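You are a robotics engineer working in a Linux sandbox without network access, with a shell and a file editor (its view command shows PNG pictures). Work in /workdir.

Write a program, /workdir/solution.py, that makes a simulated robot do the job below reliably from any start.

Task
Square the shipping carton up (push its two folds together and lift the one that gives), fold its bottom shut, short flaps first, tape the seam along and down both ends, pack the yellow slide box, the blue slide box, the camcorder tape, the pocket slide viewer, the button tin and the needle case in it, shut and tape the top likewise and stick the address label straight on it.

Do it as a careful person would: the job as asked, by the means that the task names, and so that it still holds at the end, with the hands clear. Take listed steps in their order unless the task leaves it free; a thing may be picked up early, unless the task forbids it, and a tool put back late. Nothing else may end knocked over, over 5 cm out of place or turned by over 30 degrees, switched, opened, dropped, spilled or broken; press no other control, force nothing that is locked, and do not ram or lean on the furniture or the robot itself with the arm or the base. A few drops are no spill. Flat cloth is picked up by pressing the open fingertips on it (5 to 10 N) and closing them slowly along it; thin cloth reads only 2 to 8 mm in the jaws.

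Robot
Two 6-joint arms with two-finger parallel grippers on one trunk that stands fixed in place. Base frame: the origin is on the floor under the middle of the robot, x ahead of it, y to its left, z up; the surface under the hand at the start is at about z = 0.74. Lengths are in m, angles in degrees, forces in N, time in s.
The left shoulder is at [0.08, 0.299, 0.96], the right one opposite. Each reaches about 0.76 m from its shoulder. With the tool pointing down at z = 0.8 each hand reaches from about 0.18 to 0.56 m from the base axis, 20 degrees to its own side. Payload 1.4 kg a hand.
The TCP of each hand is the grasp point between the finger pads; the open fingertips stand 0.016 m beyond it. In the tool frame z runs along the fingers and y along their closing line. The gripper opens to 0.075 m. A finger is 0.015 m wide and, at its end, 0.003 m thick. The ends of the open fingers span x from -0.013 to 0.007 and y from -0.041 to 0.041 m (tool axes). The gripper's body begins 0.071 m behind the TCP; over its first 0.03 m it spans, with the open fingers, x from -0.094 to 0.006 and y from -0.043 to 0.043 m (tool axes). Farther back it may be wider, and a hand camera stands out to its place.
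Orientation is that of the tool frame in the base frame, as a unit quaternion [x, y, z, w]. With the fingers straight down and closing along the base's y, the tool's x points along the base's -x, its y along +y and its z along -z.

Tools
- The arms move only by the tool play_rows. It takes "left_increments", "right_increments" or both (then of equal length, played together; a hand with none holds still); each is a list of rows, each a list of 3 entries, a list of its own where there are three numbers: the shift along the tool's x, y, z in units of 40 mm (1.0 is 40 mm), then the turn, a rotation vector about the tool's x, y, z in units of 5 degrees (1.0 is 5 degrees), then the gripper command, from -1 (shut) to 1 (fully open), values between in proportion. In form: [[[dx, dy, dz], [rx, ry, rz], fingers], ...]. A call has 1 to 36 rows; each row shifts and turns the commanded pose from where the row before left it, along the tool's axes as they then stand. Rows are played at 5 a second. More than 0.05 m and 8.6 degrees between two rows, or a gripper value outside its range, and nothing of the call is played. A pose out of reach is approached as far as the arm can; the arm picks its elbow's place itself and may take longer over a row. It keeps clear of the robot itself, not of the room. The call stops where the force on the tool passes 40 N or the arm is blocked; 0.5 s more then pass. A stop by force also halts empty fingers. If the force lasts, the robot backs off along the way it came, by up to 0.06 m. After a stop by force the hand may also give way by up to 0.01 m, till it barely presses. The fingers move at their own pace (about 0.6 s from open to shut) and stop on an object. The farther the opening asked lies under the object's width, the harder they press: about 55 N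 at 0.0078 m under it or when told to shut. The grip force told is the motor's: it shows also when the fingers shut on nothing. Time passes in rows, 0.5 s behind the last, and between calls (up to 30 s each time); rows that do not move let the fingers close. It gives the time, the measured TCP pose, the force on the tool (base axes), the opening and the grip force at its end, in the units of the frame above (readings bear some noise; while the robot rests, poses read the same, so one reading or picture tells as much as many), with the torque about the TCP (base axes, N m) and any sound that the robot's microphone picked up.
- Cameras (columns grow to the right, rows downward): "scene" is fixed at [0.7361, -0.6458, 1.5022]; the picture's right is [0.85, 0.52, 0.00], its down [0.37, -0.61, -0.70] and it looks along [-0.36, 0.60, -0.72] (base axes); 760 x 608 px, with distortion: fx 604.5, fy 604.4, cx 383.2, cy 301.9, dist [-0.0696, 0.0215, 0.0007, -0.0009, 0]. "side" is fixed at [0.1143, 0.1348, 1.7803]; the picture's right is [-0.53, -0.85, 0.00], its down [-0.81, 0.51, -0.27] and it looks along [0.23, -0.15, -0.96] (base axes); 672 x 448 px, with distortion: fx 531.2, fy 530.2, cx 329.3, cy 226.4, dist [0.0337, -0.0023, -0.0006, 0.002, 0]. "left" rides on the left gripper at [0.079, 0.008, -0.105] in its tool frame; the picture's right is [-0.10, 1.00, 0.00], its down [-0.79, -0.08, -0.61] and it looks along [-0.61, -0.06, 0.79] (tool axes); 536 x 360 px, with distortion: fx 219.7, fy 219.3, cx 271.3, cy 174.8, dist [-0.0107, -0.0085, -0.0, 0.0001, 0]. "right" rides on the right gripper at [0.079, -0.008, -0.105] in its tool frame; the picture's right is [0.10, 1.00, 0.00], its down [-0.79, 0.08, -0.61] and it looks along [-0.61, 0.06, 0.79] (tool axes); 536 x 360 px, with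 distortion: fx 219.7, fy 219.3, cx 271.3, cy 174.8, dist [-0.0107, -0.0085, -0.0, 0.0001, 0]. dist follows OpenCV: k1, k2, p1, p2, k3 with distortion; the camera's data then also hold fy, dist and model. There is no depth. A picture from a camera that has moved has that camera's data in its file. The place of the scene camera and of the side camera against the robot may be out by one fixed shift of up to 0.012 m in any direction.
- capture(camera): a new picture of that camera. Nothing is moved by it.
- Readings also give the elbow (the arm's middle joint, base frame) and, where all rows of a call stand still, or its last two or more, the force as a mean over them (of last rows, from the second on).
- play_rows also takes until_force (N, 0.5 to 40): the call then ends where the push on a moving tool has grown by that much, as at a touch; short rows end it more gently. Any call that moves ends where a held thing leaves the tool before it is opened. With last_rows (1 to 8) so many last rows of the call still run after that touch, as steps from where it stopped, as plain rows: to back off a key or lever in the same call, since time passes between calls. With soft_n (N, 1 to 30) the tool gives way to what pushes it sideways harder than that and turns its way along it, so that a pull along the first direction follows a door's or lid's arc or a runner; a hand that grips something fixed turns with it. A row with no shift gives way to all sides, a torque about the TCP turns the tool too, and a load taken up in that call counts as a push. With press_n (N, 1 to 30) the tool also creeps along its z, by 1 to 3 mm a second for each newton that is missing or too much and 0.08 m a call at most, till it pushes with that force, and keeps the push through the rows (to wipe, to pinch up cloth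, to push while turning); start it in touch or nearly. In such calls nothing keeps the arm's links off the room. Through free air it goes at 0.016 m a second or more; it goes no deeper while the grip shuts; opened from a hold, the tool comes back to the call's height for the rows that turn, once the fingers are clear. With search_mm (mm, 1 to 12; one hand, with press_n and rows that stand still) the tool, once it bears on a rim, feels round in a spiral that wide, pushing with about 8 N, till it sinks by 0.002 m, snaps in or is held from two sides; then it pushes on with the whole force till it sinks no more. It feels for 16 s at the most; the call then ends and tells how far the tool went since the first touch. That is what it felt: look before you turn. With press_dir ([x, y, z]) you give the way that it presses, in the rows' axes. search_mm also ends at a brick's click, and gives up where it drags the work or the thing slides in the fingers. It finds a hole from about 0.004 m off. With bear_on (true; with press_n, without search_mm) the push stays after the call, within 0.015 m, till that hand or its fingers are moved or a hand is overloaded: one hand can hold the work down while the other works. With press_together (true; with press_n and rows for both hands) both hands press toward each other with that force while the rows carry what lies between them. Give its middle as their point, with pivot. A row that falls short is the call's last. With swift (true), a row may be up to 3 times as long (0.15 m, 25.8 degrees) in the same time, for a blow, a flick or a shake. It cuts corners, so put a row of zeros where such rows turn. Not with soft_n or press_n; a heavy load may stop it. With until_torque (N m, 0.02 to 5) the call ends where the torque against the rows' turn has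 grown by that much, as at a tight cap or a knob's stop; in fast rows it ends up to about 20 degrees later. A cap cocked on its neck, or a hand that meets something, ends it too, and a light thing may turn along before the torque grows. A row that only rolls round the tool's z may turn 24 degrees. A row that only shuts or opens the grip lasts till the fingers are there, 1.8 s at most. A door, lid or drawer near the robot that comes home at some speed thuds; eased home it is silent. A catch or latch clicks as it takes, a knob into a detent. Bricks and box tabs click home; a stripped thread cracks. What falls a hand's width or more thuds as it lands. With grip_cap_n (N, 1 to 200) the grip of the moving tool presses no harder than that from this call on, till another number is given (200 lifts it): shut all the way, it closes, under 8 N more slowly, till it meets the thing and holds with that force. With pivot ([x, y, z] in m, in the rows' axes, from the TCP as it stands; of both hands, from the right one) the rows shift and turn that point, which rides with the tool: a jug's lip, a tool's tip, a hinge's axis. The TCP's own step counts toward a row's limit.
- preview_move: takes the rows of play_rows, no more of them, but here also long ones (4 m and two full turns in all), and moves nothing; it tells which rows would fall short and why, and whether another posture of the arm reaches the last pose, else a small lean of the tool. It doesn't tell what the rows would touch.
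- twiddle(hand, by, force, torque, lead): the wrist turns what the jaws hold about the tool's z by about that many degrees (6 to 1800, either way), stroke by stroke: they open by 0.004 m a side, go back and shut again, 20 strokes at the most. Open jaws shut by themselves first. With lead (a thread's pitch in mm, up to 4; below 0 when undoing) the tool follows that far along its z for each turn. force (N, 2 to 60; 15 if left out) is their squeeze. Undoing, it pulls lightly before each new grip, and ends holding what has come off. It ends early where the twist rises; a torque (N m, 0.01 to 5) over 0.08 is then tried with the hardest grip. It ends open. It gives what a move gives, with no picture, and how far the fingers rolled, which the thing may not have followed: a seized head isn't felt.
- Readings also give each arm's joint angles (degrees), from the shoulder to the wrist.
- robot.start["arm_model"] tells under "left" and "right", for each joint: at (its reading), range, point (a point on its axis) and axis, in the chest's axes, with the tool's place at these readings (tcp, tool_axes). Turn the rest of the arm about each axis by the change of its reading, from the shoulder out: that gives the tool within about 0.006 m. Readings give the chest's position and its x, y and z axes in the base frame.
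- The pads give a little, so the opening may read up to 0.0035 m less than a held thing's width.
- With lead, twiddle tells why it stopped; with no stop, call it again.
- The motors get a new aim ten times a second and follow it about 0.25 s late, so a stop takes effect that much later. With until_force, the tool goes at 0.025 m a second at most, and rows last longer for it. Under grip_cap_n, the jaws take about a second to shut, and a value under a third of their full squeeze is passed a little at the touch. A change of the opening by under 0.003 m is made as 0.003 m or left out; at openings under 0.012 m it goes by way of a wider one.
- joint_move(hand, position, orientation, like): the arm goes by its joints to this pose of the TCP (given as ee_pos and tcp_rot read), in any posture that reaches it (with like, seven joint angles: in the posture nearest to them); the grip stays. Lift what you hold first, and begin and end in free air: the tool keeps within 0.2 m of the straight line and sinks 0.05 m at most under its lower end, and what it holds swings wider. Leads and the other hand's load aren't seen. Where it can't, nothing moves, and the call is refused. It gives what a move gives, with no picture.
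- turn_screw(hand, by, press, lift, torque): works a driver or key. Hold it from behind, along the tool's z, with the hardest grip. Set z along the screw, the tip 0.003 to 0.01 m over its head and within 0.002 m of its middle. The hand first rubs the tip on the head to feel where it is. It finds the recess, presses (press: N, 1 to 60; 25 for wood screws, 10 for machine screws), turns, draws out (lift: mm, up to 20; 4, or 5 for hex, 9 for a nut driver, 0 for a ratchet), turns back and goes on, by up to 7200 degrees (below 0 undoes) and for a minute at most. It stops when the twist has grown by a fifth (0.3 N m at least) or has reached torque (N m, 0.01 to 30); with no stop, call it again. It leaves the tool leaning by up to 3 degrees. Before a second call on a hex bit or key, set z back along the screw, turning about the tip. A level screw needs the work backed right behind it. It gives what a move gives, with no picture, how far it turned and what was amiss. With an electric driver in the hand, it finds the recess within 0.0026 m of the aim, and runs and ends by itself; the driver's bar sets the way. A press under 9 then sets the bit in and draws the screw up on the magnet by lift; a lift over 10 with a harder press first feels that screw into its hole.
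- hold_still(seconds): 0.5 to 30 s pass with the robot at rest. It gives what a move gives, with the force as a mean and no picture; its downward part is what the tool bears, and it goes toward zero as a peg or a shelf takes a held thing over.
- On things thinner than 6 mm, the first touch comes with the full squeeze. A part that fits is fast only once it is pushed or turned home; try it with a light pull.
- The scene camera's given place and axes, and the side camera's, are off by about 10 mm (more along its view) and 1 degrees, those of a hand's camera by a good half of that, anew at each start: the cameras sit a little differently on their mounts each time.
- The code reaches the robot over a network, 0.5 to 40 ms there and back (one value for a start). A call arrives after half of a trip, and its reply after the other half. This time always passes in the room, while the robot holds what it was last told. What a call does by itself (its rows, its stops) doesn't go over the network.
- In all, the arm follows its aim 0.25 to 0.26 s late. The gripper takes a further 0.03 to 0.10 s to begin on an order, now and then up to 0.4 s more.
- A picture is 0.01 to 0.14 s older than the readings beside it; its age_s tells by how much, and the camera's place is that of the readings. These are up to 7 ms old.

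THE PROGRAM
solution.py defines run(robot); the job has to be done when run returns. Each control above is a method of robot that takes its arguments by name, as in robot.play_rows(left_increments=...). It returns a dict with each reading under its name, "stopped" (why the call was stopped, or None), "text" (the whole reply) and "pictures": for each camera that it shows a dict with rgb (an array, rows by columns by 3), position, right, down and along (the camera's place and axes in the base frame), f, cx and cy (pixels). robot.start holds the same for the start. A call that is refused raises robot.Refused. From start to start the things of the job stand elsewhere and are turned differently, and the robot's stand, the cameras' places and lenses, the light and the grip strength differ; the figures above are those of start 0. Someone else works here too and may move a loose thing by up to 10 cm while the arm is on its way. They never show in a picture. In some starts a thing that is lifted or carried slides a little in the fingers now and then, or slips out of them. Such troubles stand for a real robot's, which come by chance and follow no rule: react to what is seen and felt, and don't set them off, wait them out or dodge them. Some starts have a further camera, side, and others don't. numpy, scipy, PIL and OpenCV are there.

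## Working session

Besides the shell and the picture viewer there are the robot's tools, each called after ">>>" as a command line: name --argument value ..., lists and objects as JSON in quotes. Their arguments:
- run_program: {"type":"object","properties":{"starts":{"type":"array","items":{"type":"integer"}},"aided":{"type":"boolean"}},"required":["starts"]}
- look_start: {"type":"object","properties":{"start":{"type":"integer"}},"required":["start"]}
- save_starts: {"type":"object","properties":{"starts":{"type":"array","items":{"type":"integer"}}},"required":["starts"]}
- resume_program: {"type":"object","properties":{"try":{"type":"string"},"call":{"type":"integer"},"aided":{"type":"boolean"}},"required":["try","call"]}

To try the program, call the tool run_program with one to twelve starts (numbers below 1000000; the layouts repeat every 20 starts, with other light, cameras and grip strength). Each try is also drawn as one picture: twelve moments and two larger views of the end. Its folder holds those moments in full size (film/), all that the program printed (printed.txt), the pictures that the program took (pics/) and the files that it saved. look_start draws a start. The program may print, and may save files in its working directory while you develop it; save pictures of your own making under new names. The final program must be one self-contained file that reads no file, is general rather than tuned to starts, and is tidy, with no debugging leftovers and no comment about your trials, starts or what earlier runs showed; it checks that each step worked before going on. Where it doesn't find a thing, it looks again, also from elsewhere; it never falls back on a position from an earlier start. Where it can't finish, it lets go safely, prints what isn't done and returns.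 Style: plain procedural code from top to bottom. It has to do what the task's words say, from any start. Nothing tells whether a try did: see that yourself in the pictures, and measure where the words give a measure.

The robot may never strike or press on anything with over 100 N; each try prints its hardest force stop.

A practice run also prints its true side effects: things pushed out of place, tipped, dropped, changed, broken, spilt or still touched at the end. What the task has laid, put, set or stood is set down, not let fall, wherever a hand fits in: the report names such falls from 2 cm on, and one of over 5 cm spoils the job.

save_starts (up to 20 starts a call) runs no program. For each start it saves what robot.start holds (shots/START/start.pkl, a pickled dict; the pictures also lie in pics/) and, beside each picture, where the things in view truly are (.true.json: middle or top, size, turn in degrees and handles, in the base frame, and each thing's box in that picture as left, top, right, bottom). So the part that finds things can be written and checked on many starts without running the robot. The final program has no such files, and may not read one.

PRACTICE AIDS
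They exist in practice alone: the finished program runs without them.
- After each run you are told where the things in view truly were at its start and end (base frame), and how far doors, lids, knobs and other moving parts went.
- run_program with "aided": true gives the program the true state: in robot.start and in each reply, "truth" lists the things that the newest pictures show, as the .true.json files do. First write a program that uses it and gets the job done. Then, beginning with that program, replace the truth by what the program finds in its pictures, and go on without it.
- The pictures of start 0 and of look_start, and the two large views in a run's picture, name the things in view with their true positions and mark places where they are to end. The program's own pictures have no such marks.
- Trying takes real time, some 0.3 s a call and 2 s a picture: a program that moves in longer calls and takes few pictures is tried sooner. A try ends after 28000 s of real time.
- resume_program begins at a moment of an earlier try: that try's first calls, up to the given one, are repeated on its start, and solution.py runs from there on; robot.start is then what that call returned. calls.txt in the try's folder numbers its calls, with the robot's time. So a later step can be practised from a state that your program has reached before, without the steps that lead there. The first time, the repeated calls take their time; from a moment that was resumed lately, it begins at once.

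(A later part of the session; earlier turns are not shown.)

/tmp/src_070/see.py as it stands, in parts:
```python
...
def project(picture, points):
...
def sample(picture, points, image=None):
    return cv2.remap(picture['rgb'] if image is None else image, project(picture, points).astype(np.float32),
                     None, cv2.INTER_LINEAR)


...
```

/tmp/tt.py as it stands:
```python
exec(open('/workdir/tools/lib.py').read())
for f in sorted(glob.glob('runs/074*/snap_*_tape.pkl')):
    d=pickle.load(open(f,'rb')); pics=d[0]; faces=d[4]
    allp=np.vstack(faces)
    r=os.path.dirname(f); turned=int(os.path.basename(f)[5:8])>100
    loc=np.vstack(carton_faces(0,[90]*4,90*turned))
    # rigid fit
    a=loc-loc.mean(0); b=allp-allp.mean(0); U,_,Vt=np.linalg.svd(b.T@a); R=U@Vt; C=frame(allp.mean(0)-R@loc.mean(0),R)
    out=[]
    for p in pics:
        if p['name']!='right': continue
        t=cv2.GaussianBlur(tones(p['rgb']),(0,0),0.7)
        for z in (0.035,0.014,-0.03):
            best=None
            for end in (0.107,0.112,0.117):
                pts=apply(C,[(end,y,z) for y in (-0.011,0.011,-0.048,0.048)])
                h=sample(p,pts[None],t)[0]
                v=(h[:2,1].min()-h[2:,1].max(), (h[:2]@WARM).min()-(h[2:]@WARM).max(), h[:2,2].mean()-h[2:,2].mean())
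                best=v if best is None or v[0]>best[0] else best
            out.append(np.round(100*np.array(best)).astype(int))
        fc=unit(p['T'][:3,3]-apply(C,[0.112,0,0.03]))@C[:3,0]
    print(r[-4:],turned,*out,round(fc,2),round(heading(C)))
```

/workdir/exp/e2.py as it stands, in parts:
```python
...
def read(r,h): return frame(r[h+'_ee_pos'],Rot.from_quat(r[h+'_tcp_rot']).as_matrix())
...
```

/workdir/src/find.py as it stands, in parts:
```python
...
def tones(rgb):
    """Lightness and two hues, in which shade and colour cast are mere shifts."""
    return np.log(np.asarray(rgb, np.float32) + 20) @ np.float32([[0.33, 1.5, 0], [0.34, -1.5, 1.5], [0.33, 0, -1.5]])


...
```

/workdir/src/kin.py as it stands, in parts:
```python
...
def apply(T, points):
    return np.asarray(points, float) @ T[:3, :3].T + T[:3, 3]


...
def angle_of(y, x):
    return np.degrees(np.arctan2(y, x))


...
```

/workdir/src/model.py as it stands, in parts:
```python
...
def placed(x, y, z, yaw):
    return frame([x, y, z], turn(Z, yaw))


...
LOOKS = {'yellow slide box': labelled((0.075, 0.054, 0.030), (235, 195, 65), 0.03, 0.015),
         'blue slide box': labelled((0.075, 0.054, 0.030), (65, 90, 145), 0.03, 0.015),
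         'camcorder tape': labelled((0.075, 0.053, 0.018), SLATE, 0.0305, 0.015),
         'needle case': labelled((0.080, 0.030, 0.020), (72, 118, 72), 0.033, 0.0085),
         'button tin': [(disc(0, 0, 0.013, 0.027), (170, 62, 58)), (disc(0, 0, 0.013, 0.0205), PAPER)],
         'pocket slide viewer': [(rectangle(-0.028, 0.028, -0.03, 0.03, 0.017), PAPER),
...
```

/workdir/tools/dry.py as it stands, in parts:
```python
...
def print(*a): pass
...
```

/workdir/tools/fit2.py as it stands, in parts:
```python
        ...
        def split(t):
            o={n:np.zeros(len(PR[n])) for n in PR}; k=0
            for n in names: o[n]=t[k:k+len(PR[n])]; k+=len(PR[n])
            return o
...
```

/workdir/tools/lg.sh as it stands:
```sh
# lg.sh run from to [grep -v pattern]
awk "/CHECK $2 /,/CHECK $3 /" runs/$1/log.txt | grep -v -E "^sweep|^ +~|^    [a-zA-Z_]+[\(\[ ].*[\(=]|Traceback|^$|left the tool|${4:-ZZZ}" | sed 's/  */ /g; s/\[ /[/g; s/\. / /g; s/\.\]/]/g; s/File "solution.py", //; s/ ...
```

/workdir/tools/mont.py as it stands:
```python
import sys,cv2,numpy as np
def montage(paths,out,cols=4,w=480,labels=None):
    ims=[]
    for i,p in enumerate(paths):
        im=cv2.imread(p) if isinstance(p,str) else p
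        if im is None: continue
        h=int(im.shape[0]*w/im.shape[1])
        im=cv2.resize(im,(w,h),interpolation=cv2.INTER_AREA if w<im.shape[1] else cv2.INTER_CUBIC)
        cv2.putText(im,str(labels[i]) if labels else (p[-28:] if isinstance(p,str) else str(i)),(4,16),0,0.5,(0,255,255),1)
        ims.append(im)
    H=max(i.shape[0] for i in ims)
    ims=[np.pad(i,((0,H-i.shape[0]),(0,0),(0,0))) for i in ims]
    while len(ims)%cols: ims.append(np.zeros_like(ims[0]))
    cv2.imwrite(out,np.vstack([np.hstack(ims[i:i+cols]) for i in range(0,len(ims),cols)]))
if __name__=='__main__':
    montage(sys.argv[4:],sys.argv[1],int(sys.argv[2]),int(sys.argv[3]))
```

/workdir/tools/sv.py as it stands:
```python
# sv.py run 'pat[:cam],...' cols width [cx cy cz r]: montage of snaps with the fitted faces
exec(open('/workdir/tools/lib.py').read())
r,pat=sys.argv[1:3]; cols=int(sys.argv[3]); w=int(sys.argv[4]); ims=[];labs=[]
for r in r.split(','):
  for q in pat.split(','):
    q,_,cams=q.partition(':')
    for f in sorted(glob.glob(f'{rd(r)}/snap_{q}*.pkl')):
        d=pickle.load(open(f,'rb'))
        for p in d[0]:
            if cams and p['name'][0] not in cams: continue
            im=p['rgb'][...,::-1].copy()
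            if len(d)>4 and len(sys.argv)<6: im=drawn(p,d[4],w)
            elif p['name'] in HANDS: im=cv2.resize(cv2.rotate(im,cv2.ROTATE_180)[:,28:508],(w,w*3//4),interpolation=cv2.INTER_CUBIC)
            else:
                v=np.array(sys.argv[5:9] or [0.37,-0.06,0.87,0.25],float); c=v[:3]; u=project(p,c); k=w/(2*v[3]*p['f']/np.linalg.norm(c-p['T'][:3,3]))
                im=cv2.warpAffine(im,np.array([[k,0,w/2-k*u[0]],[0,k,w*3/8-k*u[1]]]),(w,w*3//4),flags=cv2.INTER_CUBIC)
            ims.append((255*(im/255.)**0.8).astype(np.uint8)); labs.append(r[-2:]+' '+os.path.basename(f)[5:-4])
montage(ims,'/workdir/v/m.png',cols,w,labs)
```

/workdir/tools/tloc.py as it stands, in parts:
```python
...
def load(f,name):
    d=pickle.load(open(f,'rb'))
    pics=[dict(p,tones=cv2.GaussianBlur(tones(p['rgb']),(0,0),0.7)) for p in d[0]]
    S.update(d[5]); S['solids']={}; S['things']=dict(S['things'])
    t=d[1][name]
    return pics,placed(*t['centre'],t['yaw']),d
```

```bash
cd /workdir && python3 tools/sv.py 074_start2000 '087,088,089,090' 3 520 0.42 -0.1 0.88 0.2; for s in 2101 2205 2410 2614 1819 3002 2512 2817 2918 2308; do sh tools/lg.sh 074_start$s taped upright | grep -E "pinched|hung|laid" | sed 's/[a-z]*=[0-9]* //g' | cut -c1-200; done; sed -n 1,99p src/model.py
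```

```text
65 pinched [.384, -.169, .873] -44.0 90 | l [.316 -.066 .865] e[0 -4 4] f[7 -6 -3] w0.0 r [.486 -.221 .859] e[2 0 -2] f[-6 5 0] w0.0
66 hung [.389, -.124, .977] -56.0 172 | l [.317 -.024 .95 ] e[1 -1 -4] f[1 -4 3] w0.0 r [.448 -.214 .951] e[0 0 -3] f[-4 6 0] w0.0
67 laid [.404, -.068, .905] -87.0 180 | l [.384 .054 .875] e[4 4 -1] f[0 -7 0] w0.0 r [.401 -.176 .883] e[1 4 7] f[-1 6 0] w0.0
73 pinched [.381, -.132, .873] -45.0 90 | l [.31 -.04 .869] e[0 -1 8] f[7 -6 -3] w0.0 r [.474 -.195 .862] e[-4 4 1] f[-4 5 -1] w0.0
74 hung [.38, -.094, .977] -56.0 169 | l [.313 .001 .958] e[0 1 4] f[2 -4 2] w0.0 r [.436 -.189 .953] e[-6 4 -1] f[-3 6 0] w0.0
75 laid [.397, -.035, .905] -83.0 180 | l [.377 .077 .878] e[-3 4 2] f[0 -6 1] w0.0 r [.4 -.149 .886] e[0 10 10] f[-2 4 1] w0.0
80 pinched [.387, -.168, .873] -44.0 90 | l [.327 -.066 .868] e[3 -5 7] f[6 -5 -2] w0.0 r [.498 -.218 .867] e[3 -1 6] f[-5 5 0] w0.0
81 hung [.379, -.126, .981] -57.0 167 | l [.324 -.021 .952] e[1 1 -2] f[1 -4 3] w0.0 r [.455 -.209 .96 ] e[0 3 6] f[-4 4 0] w0.0
82 laid [.389, -.071, .905] -86.0 180 | l [.38 .053 .875] e[0 2 -1] f[1 -7 0] w0.0 r [.405 -.175 .887] e[5 5 11] f[0 6 -1] w0.0
64 pinched [.381, -.164, .873] -46.0 90 | l [.319 -.055 .866] e[1 -2 5] f[4 -4 0] w0.0 r [.478 -.225 .861] e[1 -3 0] f[-5 6 -1] w0.0
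65 hung [.383, -.123, .983] -56.0 168 | l [.315 -.018 .955] e[-4 -1 1] f[2 -4 2] w0.0 r [.442 -.215 .954] e[0 -1 0] f[-4 6 0] w0.0
66 laid [.4, -.069, .908] -82.0 178 | l [.374 .052 .873] e[-6 2 -3] f[0 -7 1] w0.0 r [.406 -.18 .886] e[6 0 10] f[1 8 -2] w0.0
80 pinched [.384, -.163, .874] -49.0 90 | l [.325 -.052 .866] e[6 -3 5] f[7 -7 -4] w0.0 r [.479 -.222 .86 ] e[2 -2 -1] f[-4 6 -1] w0.0
81 hung [.399, -.116, .963] -62.0 154 | l [.325 -.015 .951] e[5 0 -3] f[1 -4 3] w0.0 r [.441 -.212 .952] e[0 1 -2] f[-4 6 -1] w0.0
82 laid [.406, -.071, .904] -88.0 180 | l [.386 .053 .881] e[6 2 5] f[1 -8 -1] w0.0 r [.403 -.175 .884] e[3 6 8] f[1 7 -2] w0.0
73 pinched [.372, -.165, .873] -46.0 90 | l [.302 -.067 .869] e[3 -6 8] f[6 -6 -3] w0.0 r [.461 -.228 .86 ] e[1 1 -1] f[-5 5 0] w0.0
74 hung [.386, -.117, .971] -58.0 167 | l [.308 -.024 .956] e[2 -1 2] f[2 -4 2] w0.0 r [.426 -.218 .95 ] e[-4 1 -4] f[-3 6 0] w0.0
75 laid [.408, -.062, .904] -87.0 180 | l [.384 .052 .88 ] e[4 1 4] f[0 -7 0] w0.0 r [.399 -.175 .882] e[-2 6 6] f[0 7 -2] w0.0
72 pinched [.383, -.153, .873] -43.0 90 | l [.318 -.062 .869] e[1 -5 8] f[7 -6 -4] w0.0 r [.487 -.218 .863] e[1 -3 2] f[-4 6 -2] w0.0
73 hung [.384, -.11, .981] -54.0 170 | l [.32 -.018 .957] e[2 -3 3] f[1 -3 2] w0.0 r [.45 -.209 .95 ] e[2 -2 -4] f[-3 6 -1] w0.0
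74 laid [.395, -.045, .906] -84.0 179 | l [.383 .064 .875] e[3 2 -1] f[-1 -6 2] w0.0 r [.405 -.167 .881] e[5 3 5] f[0 7 -2] w0.0
64 pinched [.369, -.174, .873] -44.0 90 | l [.311 -.073 .868] e[1 -5 7] f[7 -7 -3] w0.0 r [.478 -.232 .862] e[2 -1 1] f[-6 6 0] w0.0
65 hung [.376, -.124, .976] -57.0 172 | l [.312 -.026 .95 ] e[-2 1 -4] f[2 -5 2] w0.0 r [.437 -.22 .953] e[-3 2 -1] f[-4 6 0] w0.0
66 laid [.39, -.064, .906] -86.0 179 | l [.381 .055 .874] e[1 4 -2] f[0 -7 1] w0.0 r [.399 -.176 .883] e[-1 5 7] f[0 7 -2] w0.0
65 pinched [.383, -.164, .873] -47.0 90 | l [.316 -.059 .867] e[3 -5 6] f[6 -6 -2] w0.0 r [.473 -.225 .865] e[3 -2 4] f[-6 6 -1] w0.0
66 hung [.386, -.119, .976] -61.0 172 | l [.317 -.015 .956] e[2 3 2] f[3 -6 1] w0.0 r [.433 -.212 .955] e[-3 3 1] f[-4 5 0] w0.0
67 laid [.408, -.066, .904] -87.0 180 | l [.382 .054 .876] e[2 4 0] f[0 -7 1] w0.0 r [.404 -.174 .889] e[3 6 13] f[-2 4 0] w0.0
86 pinched [.392, -.169, .873] -41.0 90 | l [.315 -.071 .863] e[0 -1 2] f[8 -6 -4] w0.0 r [.491 -.221 .862] e[1 2 1] f[-5 5 0] w0.0
87 hung [.4, -.125, .976] -56.0 178 | l [.318 -.032 .944] e[2 5 -10] f[1 -4 3] w0.0 r [.451 -.221 .954] e[-1 4 0] f[-4 4 1] w0.0
88 laid [.408, -.093, .905] -87.0 180 | l [.378 .024 .871] e[-2 5 -5] f[0 -6 1] w0.0 r [.402 -.206 .883] e[1 6 7] f[2 8 -3] w0.0


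# ---------------------------------------------------------------- the things of the job

BOARD = 0.749
TIP = vec(0, 0, 0.016)

# The carton's frame is in its middle, with x along the seam and z toward the flaps in hand.
LONG, WIDE, HIGH, FLAP = 0.11, 0.075, 0.048, 0.075
HINGES = {'left': frame([-LONG, 0, 0.044], turn(Z, -90)), 'right': frame([LONG, 0, 0.044], turn(Z, 90)),
          'front': frame([0, -WIDE, HIGH]), 'back': frame([0, WIDE, HIGH], turn(Z, 180))}
CREASED, FOLDED = dict.fromkeys(HANDS, 60), dict.fromkeys(HINGES, 90)
ON_FLAPS, ON_SIDE, ON_BOTTOM = BOARD + 0.124, BOARD + 0.077, BOARD + 0.05
LYING = np.array([-Y, Z, -X]).T

# The gun's frame has x from the handle to the nose and z out of its upper side.
ROLLER = vec(0.141, -0.050, 0)
TURNING_GRIP = frame([-0.045, -0.0176, 0], aim(0, 0))
TAPING_GRIP = frame([-0.041, -0.0176, 0], aim(0, 6, 180))
GUN_BALLS = np.array([(x, -0.0176, 0, 0.02) for x in (-0.138, -0.105, -0.075)]
                     + [(0.038, 0.01, 0, 0.053), (0.12, -0.035, 0, 0.032)])

# Sizes of the goods in the order of packing, each with its place: row, the hand's lean, and what it is laid on.
GOODS = {'pocket slide viewer': ((0.056, 0.060, 0.034), 1, 36, None),
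         'button tin': ((0.054, 0.054, 0.026), -1, 36, None),
         'yellow slide box': ((0.075, 0.054, 0.030), 1, 8, None),
         'blue slide box': ((0.075, 0.054, 0.030), -1, 8, None),
         'camcorder tape': ((0.075, 0.053, 0.018), 0.6, 8, 'yellow slide box'),
         'needle case': ((0.080, 0.030, 0.020), -1, 8, 'blue slide box')}


def crease(name, skew):
    """Frame of a flap's crease when the short walls are off square by the skew, the front wall staying put."""
    T = HINGES[name]
    aside = (turn(Z, skew) @ Y - Y) * (T[1, 3] + WIDE)
    return frame(T[:3, 3] + aside, turn(Z, skew * (name in HANDS)) @ T[:3, :3])


def flap(name, angle=0):
    """Frame of a flap folded in by the angle: x along its crease, y out of its inner face."""
    return S['carton'] @ crease(name, S['skew']) @ frame([0, 0, 0], turn(X, -angle))


def heading(T):
    return angle_of(T[1, 0], T[0, 0])


def placed(x, y, z, yaw):
    return frame([x, y, z], turn(Z, yaw))


def rectangle(x0, x1, y0, y1, z):
    return np.array([[x0, y0, z], [x1, y0, z], [x1, y1, z], [x0, y1, z]])


def carton_faces(skew, upper, lower):
    """Walls and flaps of the carton, with the upper flaps folded in the order of HINGES and the lower ones alike."""
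    faces = []
    for name, fold in zip(HINGES, upper):
        T, w = crease(name, skew), WIDE if name in HANDS else LONG
        card = rectangle(0.002 - w, w - 0.002, 0, FLAP, 0.002)
        faces += [apply(T, rectangle(-w, w, -2 * T[2, 3], 0, 0.002) @ turn(X, -90)),
                  apply(T, card @ turn(X, fold - 90)), apply(T, card @ turn(X, lower - 90)) * [1, 1, -1]]
    return faces


def flat_faces():
    """The upper side of the flat carton, in a frame on the floor under the middle of its lower long wall."""
    faces = [rectangle(*x, *y, 0) for h, y in ((0.044, (-0.038, 0.108)), (HIGH, (-0.258, -0.042)))
             for x in ((h, h + FLAP), (-h - FLAP, -h), (-h, h))]
    return [face + np.outer(BOARD + np.interp(face[:, 1], [-0.04, 0.11], [0.012, 0.007]), Z) for face in faces]


def disc(x, y, z, radius):
    return vec(x, y, z) + turn(Z, np.arange(0, 360, 20)) @ (1.015 * radius * X)


def labelled(size, colour, a, b):
    x, y, z = np.array(size) / 2
    return [(rectangle(-x, x, -y, y, z), colour), (rectangle(-a, a, -b, b, z), PAPER)]


# The upper sides of the things, in the colours that they have beside such wood.
WOOD, PAPER, RED, SLATE = (178, 140, 94), (222, 215, 198), (195, 75, 68), (68, 68, 68)
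LOOKS = {'yellow slide box': labelled((0.075, 0.054, 0.030), (235, 195, 65), 0.03, 0.015),
         'blue slide box': labelled((0.075, 0.054, 0.030), (65, 90, 145), 0.03, 0.015),
         'camcorder tape': labelled((0.075, 0.053, 0.018), SLATE, 0.0305, 0.015),
         'needle case': labelled((0.080, 0.030, 0.020), (72, 118, 72), 0.033, 0.0085),
         'button tin': [(disc(0, 0, 0.013, 0.027), (170, 62, 58)), (disc(0, 0, 0.013, 0.0205), PAPER)],
         'pocket slide viewer': [(rectangle(-0.028, 0.028, -0.03, 0.03, 0.017), PAPER),
                                 (rectangle(-0.021, 0.021, -0.023, 0.008, 0.017), (80, 83, 85)),
                                 (rectangle(-0.026, 0.026, 0.0175, 0.0205, 0.017), SLATE)],
         'tape gun': [(disc(0.038, 0.01, 0.024, 0.053), (205, 135, 65)), (disc(0.038, 0.01, 0.024, 0.0365), RED),
                      (rectangle(-0.153, -0.02, -0.0286, -0.0066, 0.0135), RED), (disc(0.141, -0.05, 0.025, 0.012), SLATE)],
         'address label': [(rectangle(-0.025, 0.083, -0.058, 0.058, 0), (85, 85, 85)),
                           (rectangle(-0.057, 0.057, -0.038, 0.038, 0), (235, 230, 225))]}
LEVELS = {name: BOARD + size[2] / 2 for name, (size, *_) in GOODS.items()} | {'tape gun': 0.778, 'address label': 0.824}
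BULK = ({name: (np.eye(4), vec(*size) / 2) for name, (size, *_) in GOODS.items()}
        | {'tape gun': (np.eye(4), (0.154, 0.063, 0.029)), 'address label': (frame([0.013, 0, -0.04]), (0.07, 0.058, 0.04))})
```

View /workdir/v/m.png

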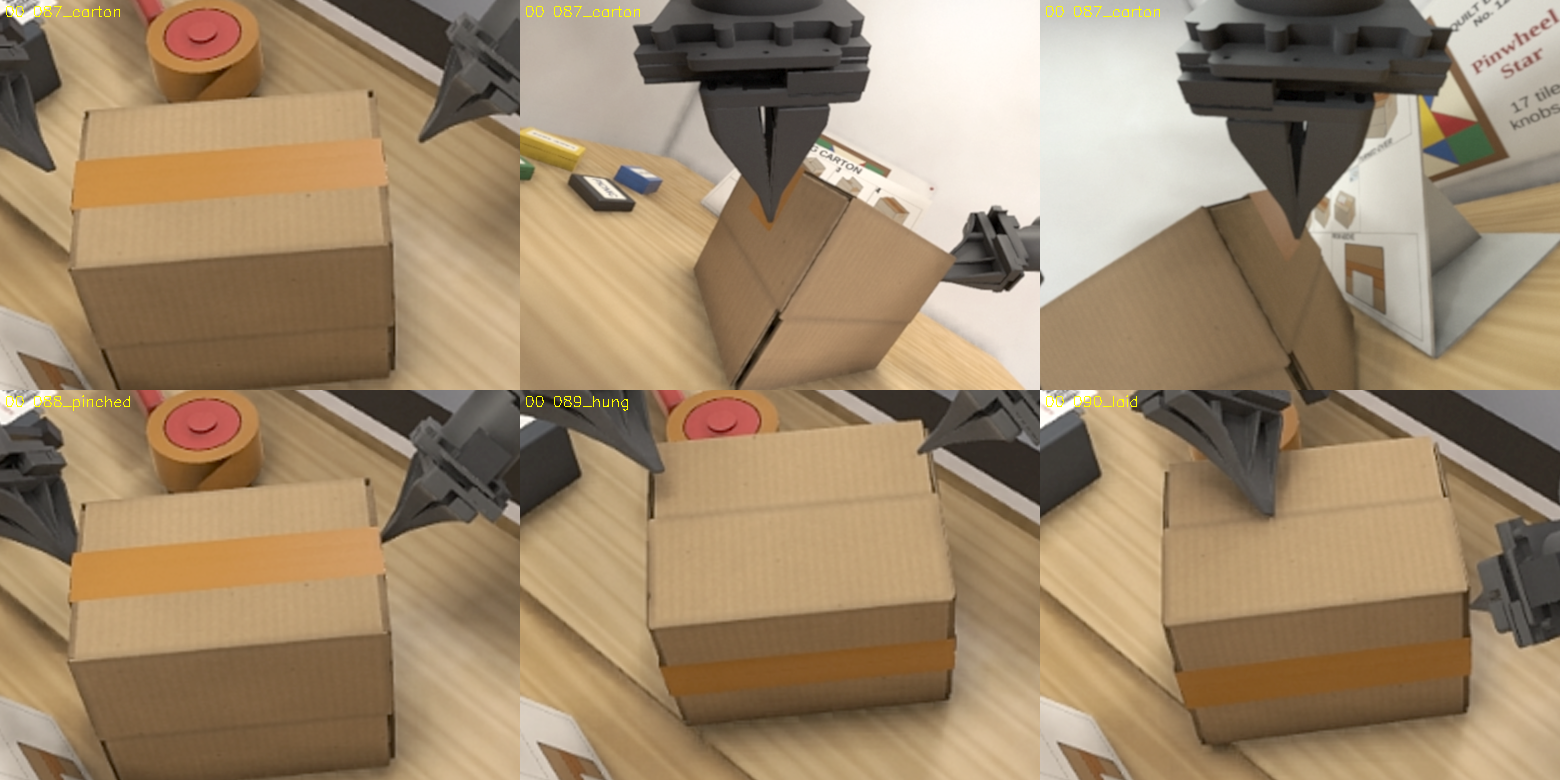

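```bash
cd /workdir && grep -n "STOP\|TXT" runs/074_start2000/log.txt | grep -v rip | cut -c1-150 | tail -22; sed -n 496,520p runs/074_start2000/calls.txt | cut -c1-200; for s in 2101 2817; do grep -B3 -A6 SLIPPED runs/074_start$s/log.txt | cut -c1-170; done
```

```text
76:  STOP 235 stopped in row 4 (left hand): the held thing left the tool; the commanded pose is now the measured one
207:  TXT 464 heard: snap
496 604.6 s play_rows
497 606.8 s play_rows
498 606.8 s capture
499 606.8 s capture
500 606.8 s capture
501 608.2 s play_rows
502 608.9 s play_rows
503 609.6 s play_rows
504 610.4 s play_rows
505 611.1 s play_rows
506 611.8 s play_rows
507 613.1 s play_rows
508 613.2 s capture
509 615.1 s play_rows
510 615.1 s capture
511 617.0 s play_rows
512 618.5 s play_rows
513 618.5 s capture
514 619.8 s play_rows
515 621.5 s play_rows
516 621.5 s capture
517 621.6 s capture
518 621.6 s capture
519 624.1 s play_rows
520 624.2 s capture
CHECK label 916 t 1077.5 wall 1941
151 tape gun [ 0.272 -0.378  0.779] 67 [0.69 0.74] vs truth [7. 2. 1.] 2 tilt 0
  STOP 926 stopped in row 3 (right hand): the held thing left the tool; the commanded pose is now the measured one
    SLIPPED right
152 tape gun [ 0.282 -0.379  0.778] 69 [0.73 0.78] vs truth [7. 4. 0.] 2 tilt 0
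153 tape gun [ 0.352 -0.235  0.778] 6 [0.74 0.78] vs truth [ 1.  8. -0.] 2 tilt 0
CHECK home 956 t 1121.1 wall 1992
84 pick [0.391, -0.03, 0.799] -59.0 90 bw=91 ftf=-1 rtf=-1 rw=88
      l [0.51  0.436 0.756] e[2 0 4] f[ 0  0 -2] w53.8 r [ 0.277 -0.301  1.054] e[0 0 0] f[0 0 0] w0.0
  STOP 557 stopped in row 9 (left hand): the held thing left the tool; the commanded pose is now the measured one
    SLIPPED left
FAILED the left arm cannot reach a pose on its way (joints [-17.  49. -76.  96.  -5.  16.]) ['pack', 'persist', 'go', 'move']
85 failed [0.391, -0.03, 0.799] -59.0 90 bw=91 ftf=-1 ltf=1 rtf=-1 rw=88
      l [0.498 0.158 1.015] e[-2  1 -7] f[0 0 1] w0.0 r [ 0.277 -0.301  1.054] e[0 0 0] f[0 0 0] w0.0
```

```bash
cd /workdir && sed -i 's/faces=d\[4\]/faces=d[4]\n    if len(np.vstack(faces))!=48: continue/' /tmp/tt.py && python3 /tmp/tt.py; sh tools/lg.sh 074_start3002 taped2 ZZ | sed 's/[a-z]*=[0-9]* //g' | cut -c1-200
```

```text
1819 False [17 24 20] [18 26 22] [-1 -1  2] 0.44 -48
1819 True [25 54 49] [24 57 53] [20 43 39] 0.58 -57
2000 False [15 20 19] [18 24 21] [ 0 -1  2] 0.41 -45
2101 False [13 10  4] [12  7  3] [ 0 -1  0] 0.38 -43
2101 True [24 57 54] [25 58 54] [21 46 45] 0.58 -56
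2205 False [23 50 47] [22 43 39] [0 0 2] 0.48 -44
2205 True [23 56 56] [22 51 54] [22 39 35] 0.62 -58
2308 False [14 11  7] [13  7  3] [ 0 -3 -1] 0.45 -47
2308 False [13 10  5] [12  6  2] [-1  0  1] 0.42 -45
2308 False [13 10  5] [13  7  1] [0 0 0] 0.4 -41
2410 False [11  6  6] [9 4 1] [-1 -2 -1] 0.39 -43
2410 True [25 56 52] [22 53 51] [22 47 44] 0.59 -56
2512 False [17 26 25] [17 25 25] [ 0 -2 -2] 0.39 -44
2614 False [16 19 13] [16 16 14] [ 0  1 28] 0.46 -46
2614 True [24 57 56] [23 52 51] [20 45 44] 0.54 -53
2716 False [12  8  6] [11  1  0] [1 1 2] 0.37 -43
2716 False [-17 -35 -14] [11 14 23] [-3 -5  0] 0.04 -26
2817 False [16 15 14] [17 21 14] [ 0 -1  0] 0.42 -45
2918 False [16 17 17] [20 26 22] [ 1 -3 -2] 0.42 -47
3002 False [15 13  8] [15 16 11] [ 0 -1  1] 0.48 -47
3002 True [21 33 37] [21 35 41] [24 46 43] 0.57 -56

CHECK taped2 876 t 1016.8 wall 1878
146 carton [.428 -.108 .799] -56.9 by [-0 -1 4] .0 th 92 [89 88 87 90] s0.49 vs truth [-10 2 0] .1 tilt 0 rtf=89
147 carton [.373 -.022 .799] -58.6 by [-3 7 3] -1.8 th 92 [89 92 89 87] s0.48 vs truth [-11 4 0] .3 tilt 0 rtf=89
148 address label [.406 -.39 .824] 0 [.85 .68] vs truth [-9 5 -0] 0 tilt 0
149 label [.447, .018, .799] -59.0 90 | l [.277 .299 1.056] e[0 -1 1] f[-1 0 3] w75.0 r [.366 -.395 .824] e[1 1 -1] f[4 -2 -4] w43.7
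150 peeled [.447, .018, .799] -59.0 90 | l [.276 .3 1.056] e[-1 0 1] f[-1 0 3] w75.0 r [.412 -.399 .951] e[-3 -3 -3] f[-2 1 1] w0.0
151 address label [.432 -.359 .826] -90 [.74 .46] vs truth [-16 39 -86] 0 tilt 58
FAILED the right arm cannot reach a pose on its way (joints [10 52 -34 98 -22 -80]) ['put_label_on', 'take_label', 'hover', 'travel', 'go', 'move']
152 failed [.447, .018, .799] -59.0 90 | l [.276 .3 1.056] e[-1 0 1] f[-1 0 3] w75.0 r [.412 -.399 .951] e[-3 -3 -3] f[-2 1 1] w0.0
```

```bash
cd /workdir && cat > /tmp/a.py <<'E'
exec(open('/workdir/tools/lib.py').read())
ims=[];labs=[]
for s in '3002 2101 2205 2410 2614 1819'.split():
    for pat in('label','peeled'):
        f=sorted(glob.glob(f'runs/074_start{s}/snap_???_{pat}.pkl'))[0]
        d=pickle.load(open(f,'rb'))
        for p in d[0]:
            if p['name']=='right': ims.append(cv2.rotate(p['rgb'][...,::-1],cv2.ROTATE_90_CLOCKWISE)); labs.append(s+pat)
montage(ims,'/workdir/v/m.png',6,260,labs)
E
python3 /tmp/a.py
```

```text
(no output)
```

View /workdir/v/m.png

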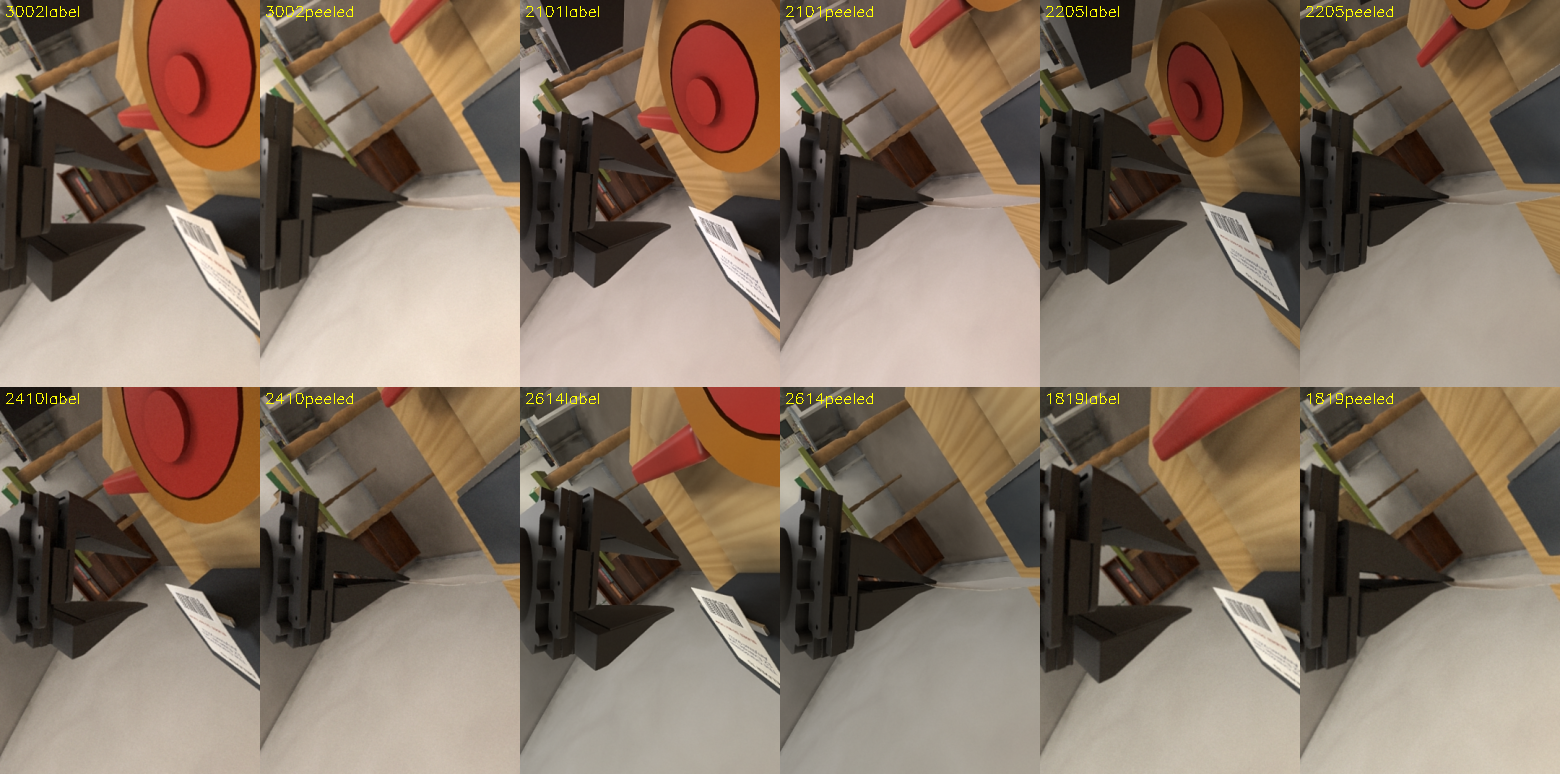

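```bash
cd /workdir && cat src/aid.py | cut -c1-250; sed -n '/^def sample/,/^def grid/p' src/see.py; cat > /tmp/a.py <<'E'
exec(open('/workdir/tools/lib.py').read())
for r in sorted(glob.glob('runs/07[0-4]_start*')):
    F=sorted(glob.glob(f'{r}/snap_???_peeled.pkl'))
    if not F: continue
    f0=sorted(glob.glob(f'{r}/snap_???_label.pkl'))[0]
    d0=pickle.load(open(f0,'rb'))
    if len(d0)<5: continue
    allp=np.vstack(d0[4]); loc=np.vstack([f for f,_ in LOOKS['address label']])
    e=allp[1]-allp[0]; L=placed(*allp[4:].mean(0),angle_of(e[1],e[0]))
    for d in (d0,pickle.load(open(F[0],'rb'))):
        p=[p for p in d[0] if p['name']=='right'][0]; t=tones(p['rgb'])
        pts=apply(L,[(x,y,0) for x in(-0.015,0.01) for y in (0.049,0.03,0,-0.03,-0.049)])
        print(r[-12:],(100*sample(p,pts[None],t)[0][:,0]).round().astype(int),project(p,pts)[:,1].round()[:5])
E
python3 /tmp/a.py
```

```text
def keep(name,pics,faces):
    T=dict(S['robot'].truth); S['robot'].truth={}
    if len(pics)<7:
        pickle.dump(([{k:v for k,v in p.items() if k!='tones'} for p in pics],T,{h:pose(h) for h in HANDS},{k:v for k,v in S['reply'].items() if k not in('pictures','truth')},faces,{k:S.get(k) for k in('carton','skew','turned','wood','gun hold','thin
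    NSNAP[0]+=1; return T
def saw(name,pics,G,*scores):
    T=keep(name,pics,[apply(G,f) for f in ([f for f,_ in LOOKS[name]] if name in LOOKS else flat_faces())]) if len(pics)<7 else S['robot'].truth
    t=T.get({'tape gun':'red tape gun','flat':'shipping carton'}.get(name,name))
    print(NSNAP[0]-1,name,G[:3,3],'%.0f'%heading(G),np.round(scores,2),*(('vs truth',((G[:3,3]-t['centre'])*1000).round(),round((heading(G)-t['yaw']+45)%90-45),'tilt',t['tilt']) if t else ()))
def angles(T): return ' '.join(''.join(w[0] for w in n.split()[2:])+'=%d'%t['now'] for n,t in sorted(T.items()) if 'now' in t and abs(t['now'])>1)
def seen_carton(pics,C0,by,upper,support):
    C=S['carton']; T=keep('carton',pics,[apply(shifted(C,0,0,by[2]),f) for f in carton_faces(S['skew'],upper+by[5:],90*S['turned'])]); F=frame([0,0,0],turn(X,180*S['turned'])); tr=''
    if sum('now' in t for t in T.values())>2:
        mid=C@frame((turn(Z,S['skew'])@Y-Y)*WIDE); B=true_carton(T,mid@F,90+S['skew'])[0]@F
        tr='vs truth %s %.1f tilt %.0f'%(((mid-B)[:3,3]*1000).round(),heading(C)-heading(B),np.linalg.norm(rotvec(B[:3,:3]@C[:3,:3].T)[:2]))
    print(NSNAP[0]-1,'carton',C[:3,3],'%.1f'%heading(C),'by',(by[:3]*1000).round(),'%.1f'%by[3],'th %.0f'%(90+S['skew']),(upper+by[5:]).round(),'s%.2f'%support,tr,angles(T))
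def seen_gun(pics,G,by,support):
    saw('tape gun',pics,G,support); print('    slid',(by[:3]*1000).round(),by[3:].round(1))
def seen_flat(pics,faces,by,support):
    T=keep('flat',pics,faces); print(NSNAP[0]-1,'flat by',(by[:3]*1000).round(),by[3:].round(1),'s%.2f'%support,T.get('shipping carton',{}).get('centre'),angles(T))
def sample(picture, points, image=None):
    return cv2.remap(picture['rgb'] if image is None else image, project(picture, points).astype(np.float32),
                     None, cv2.INTER_LINEAR)


def features(picture, mask):
    """SIFT points of the picture itself and of the table as seen from above."""
    sift = cv2.SIFT_create(nfeatures=600, contrastThreshold=0.015, edgeThreshold=8, enable_precise_upscale=True)
    grey = cv2.cvtColor(picture['rgb'], cv2.COLOR_RGB2GRAY)
    plan = grid(0.1, 0.7, -0.75, 0.65, 0.755, 0.0016)
    seen = cv2.erode(sample(picture, plan, mask), np.ones((13, 13), np.uint8))
    pixels, marks = [np.zeros((0, 2))], [np.zeros((0, 128), np.float32)]
    for flat, image, allowed in ((False, grey, mask), (True, sample(picture, plan, grey), seen)):
        points, found = sift.detectAndCompute(image, allowed)
        small = [p.size < 14 for p in points]
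        if any(small):
            uv = np.array([p.pt for p in points])[small]
            if flat:
                uv = project(picture, plan[0, 0] - 0.0016 * np.c_[uv[:, 1], uv[:, 0], np.zeros(len(uv))])
            pixels.append(uv)
            marks.append(found[small])
    pixels, marks = np.vstack(pixels), np.vstack(marks)
    return pixels, bearings(picture, pixels), np.sqrt(marks / marks.sum(1, keepdims=True))


def matches(first, second, A, B):
    """Bearings of the points that two pictures, taken at about A and B, have in common."""
    alike = first[2] @ second[2].T
    j = alike.argmax(1)
    best = alike.max(1)
    i = np.nonzero((best > 0.92) & (alike.max(0)[j] == best))[0]
    j = j[i]
    same = abs(second[0][j][:, None] - second[0]).sum(2) < 4
    clear = 1 - best[i] < 0.7 * (1 - np.where(same, 0, alike[i]).max(1, initial=0))
    a, b = first[1][i[clear]], second[1][j[clear]]
    ra, rb, base = a @ A[:3, :3].T, b @ B[:3, :3].T, unit(B[:3, 3] - A[:3, 3])
    normal = np.cross(base, ra)
    likely = (abs((normal * rb).sum(1)) < 0.22 * np.linalg.norm(normal, axis=1)) & (ra @ base > rb @ base - 0.2)
    a, b = a[likely], b[likely]
    if len(a) >= 14:
        good = cv2.findEssentialMat(a[:, :2] / a[:, 2:], b[:, :2] / b[:, 2:], np.eye(3), cv2.RANSAC, 0.99, 0.0045)[1]
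        if good is not None and np.count_nonzero(good) >= 12:
            return a[good.ravel() > 0], b[good.ravel() > 0]
    return a[:0], b[:0]


def epipolar(places, I, J, a, b, focal):
    """Pixels by which matched bearings miss each other."""
    ra, rb = np.einsum('nij,nj->ni', places[I, :3, :3], a), np.einsum('nij,nj->ni', places[J, :3, :3], b)
    base = places[J, :3, 3] - places[I, :3, 3]
    ca, cb = np.cross(base, ra), np.cross(base, rb)
    return (ra * cb).sum(1) / np.sqrt((cb * cb).sum(1) / focal[I] ** 2 + (ca * ca).sum(1) / focal[J] ** 2)


def finger_marks(pictures):
    """Mask of what the open hand leaves free in its own pictures, and the pixels of its two tips."""
    light = np.percentile([p['rgb'][..., 0] for p in pictures], 65, axis=0).astype(np.float32)
    dark, bright = np.percentile(light[120:200, 170:370], [4, 70])
    _, labels = cv2.connectedComponents((light < (dark + bright) / 2).astype(np.uint8))
    hand = labels == np.bincount(labels[260:][labels[260:] > 0]).argmax()
    tips = []
    for left in (150, 268):
        v, u = np.nonzero(hand[:, left:left + 118])
        top, column = v.min() - 5, int(u[v < v.min() + 2].mean()) + left - 7
        patch = cv2.resize(light[top:top + 14, column:column + 15], None, fx=4, fy=4, interpolation=cv2.INTER_CUBIC)
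        v, u = np.nonzero(patch < np.percentile(patch, [4, 70]).mean())
        tips.append([(u[v < v.min() + 8].mean() + 0.5) / 4 - 0.5 + column, v.min() / 4 - 0.5 + top])
    hand[285:, 100:440] = True
    return cv2.erode((~hand).astype(np.uint8) * 255, np.ones((11, 11), np.uint8)), np.array(tips)


def calibrate(pictures):
    """Fit the encoders' offsets and the cameras' true places to pictures of the resting table."""
    fixed = [p['name'] for p in pictures if p['name'] not in HANDS]
    own = {h: [p for p in pictures if p['name'] == h] for h in HANDS}
    marks = {h: finger_marks(own[h]) for h in HANDS}
    found = [features(p, np.full(p['rgb'].shape[:2], 255, np.uint8) if p['name'] in fixed else marks[p['name']][0])
             for p in pictures]
    pairs = [(i, j, *matches(found[i], found[j], pictures[i]['T'], pictures[j]['T']))
             for i in range(len(pictures)) for j in range(i)]
    I, J = (np.concatenate([np.full(len(p[2]), p[k]) for p in pairs]) for k in (0, 1))
    a, b = (np.vstack([p[k] for p in pairs]) for k in (2, 3))
    focal = np.array([p['f'] for p in pictures])
    spread = np.ravel([[2, 1, 1, 3, 3, 4]] * 2 + [[0.005, 0.005, 0.01, 0.5, 0.5, 0.5]] * 2
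                      + [[0.015, 0.015, 0.02, 1, 1, 1]] * len(fixed))

    def unpack(x):
        rows = (x * spread).reshape(-1, 6)
        return dict(zip(HANDS, rows)), {name: S['mount'][name] @ frame(by[:3], turn(by[3:], 1))
                                        for name, by in zip([*HANDS, *fixed], rows[2:])}

    def misses(x):
        offset, mount = unpack(x)
        places = np.array([camera_place(p, offset, mount) for p in pictures])
        tips = [project(dict(own[h][0], T=mount[h]), [[0.0047, -0.0395, 0.016], [0.0047, 0.0395, 0.016]])
                - marks[h][1] for h in HANDS]
        return np.r_[epipolar(places, I, J, a, b, focal), np.ravel(tips)]

    x = np.zeros(len(spread))
    for scale in (40, 20, 10, 5, 3, 2, 1.5, 1.5, 1.5):
        miss = misses(x)
        weight = np.r_[np.full(len(I), 0.35), np.full(8, 2.0)] / np.sqrt(1 + (miss / scale) ** 2) ** 1.5
        slopes = np.array([(misses(x + 1e-3 * e) - miss) / 1e-3 for e in np.eye(len(x))]) * weight
        x -= np.linalg.solve(slopes @ slopes.T + np.eye(len(x)), slopes @ (miss * weight) + x)
    require(np.count_nonzero(abs(misses(x)) < 1) > 500, 'the pictures of the bench do not fit together')
    print('cal', np.count_nonzero(abs(misses(x)) < 1))  #D
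    S['offset'], S['mount'] = unpack(x)
    for h in HANDS:
        S['goal'][h] = pose(h)


def shift_frame(M):
    """Move the arms and the scene camera together, as the bench tells."""
    BASE[:] = M @ BASE
    S['mount']['scene'] = M @ S['mount']['scene']
    for key in ('command', 'goal'):
        S[key] = {h: M @ S[key][h] for h in HANDS}


# Tool place (y toward the hand's own side), heading, lean and roll of the calibration views.
SURVEY = ((0.30, 0.22, 0.99, -10, 5, 50), (0.33, 0.33, 0.93, 0, -12, 0), (0.45, 0.25, 0.98, -60, 25, 0),
          (0.44, 0.05, 0.94, -80, 10, -40), (0.40, -0.05, 1.08, -45, 35, -50), (0.33, -0.08, 0.93, -50, 10, 10),
          (0.33, 0.02, 0.96, 30, 25, 0), (0.28, 0.10, 0.95, -40, -8, -30), (0.28, 0.30, 0.98, -50, 35, -40),
          (0.36, 0.27, 0.95, 60, 8, -10), (0.27, 0.33, 1.0, 0, 0, -20))


def survey():
    pictures = []
    move(PARK)
    for hand in HANDS:
        s = SIDE[hand]
        for x, y, z, yaw, lean, roll in SURVEY:
            go(hand, frame([x, s * y, z], aim(s * yaw, lean, s * roll)), wait=2)
            pictures.append(look(hand))
        go(hand, PARK[hand], wait=2)
        pictures.append(look(hand))
    return pictures + [look(name) for name in S['robot'].start['pictures'] if name not in HANDS]
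70_start1006 [460 557 561 562 477 460 550 555 561 488] [ 56.  78. 103. 120. 129.]
70_start1006 [  0   0 449 439 434   0   0 444 437 436] [-49. -14.  28.  57.  71.]
070_start903 [442 544 550 553 462 446 544 548 553 460] [ 40.  66.  95. 115. 124.]
070_start903 [  0   0 454 446 443   0   0 451 444 442] [-59. -20.  25.  57.  72.]
71_start1105 [444 548 552 558 450 448 517 541 555 454] [ 68.  84. 102. 115. 121.]
71_start1105 [  0 459 443 439 437   0   0 440 438 438] [-19.  12.  50.  77.  91.]
71_start1307 [438 546 553 559 455   0 536 543 558 454] [  9.  42.  77. 101. 113.]
71_start1307 [  0   0 439 429 429   0   0 274 433 425] [-70. -31.  17.  51.  68.]
71_start1409 [439 537 545 551 458 439 529 542 550 458] [ 46.  71.  98. 116. 126.]
71_start1409 [  0   0 456 443 441   0   0 455 444 441] [-57. -21.  22.  53.  67.]
71_start1511 [439 542 544 549 443 444 521 544 550 440] [ 31.  58.  87. 107. 117.]
71_start1511 [  0   0 450 438 435   0   0 450 435 436] [-52. -17.  26.  55.  70.]
71_start1615 [437 536 540 547 451 441 509 529 547 461] [ 45.  71. 100. 119. 129.]
71_start1615 [  0   0 446 436 432   0   0 443 436 433] [-38.  -1.  40.  69.  83.]
071_start412 [460 561 561 562 470 462 561 557 562 471] [ 35.  63.  93. 114. 124.]
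071_start412 [  0 471 458 449 449   0   0 453 451 448] [-32.   4.  46.  76.  90.]
071_start513 [450 550 554 561 481 452 547 546 560 483] [ 32.  59.  89. 110. 120.]
071_start513 [  0   0 458 448 448   0   0 458 452 451] [-51. -13.  30.  60.  75.]
74_start1819 [  0 545 549 553 458   0 427 544 554 458] [-16.  22.  61.  87. 100.]
74_start1819 [  0   0 450 440 435   0   0   0 438 434] [-74. -36.  13.  47.  63.]
74_start2101 [447 551 557 559 458 450 533 552 559 457] [ 19.  47.  79. 101. 111.]
74_start2101 [  0   0 452 442 441   0   0 449 444 442] [-52. -16.  27.  57.  72.]
74_start2205 [428 529 534 540 434 430 487 522 540 434] [ 33.  60.  91. 113. 124.]
74_start2205 [  0 448 441 427 424   0   0 438 426 424] [-32.   3.  44.  73.  88.]
74_start2410 [438 541 545 550 457 440 522 535 550 476] [ 26.  52.  81. 101. 111.]
74_start2410 [  0   0 449 435 433   0   0 447 436 429] [-39.  -5.  35.  63.  76.]
74_start2614 [436 536 544 549 442   0 501 538 549 441] [  9.  38.  71.  93. 104.]
74_start2614 [  0   0 443 433 428   0   0 440 432 428] [-59. -22.  22.  52.  67.]
74_start3002 [451 551 557 559 472   0 538 548 558 476] [ 11.  44.  78. 102. 113.]
74_start3002 [  0   0 468 460 456   0   0 464 458 455] [-67. -26.  22.  55.  71.]
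```

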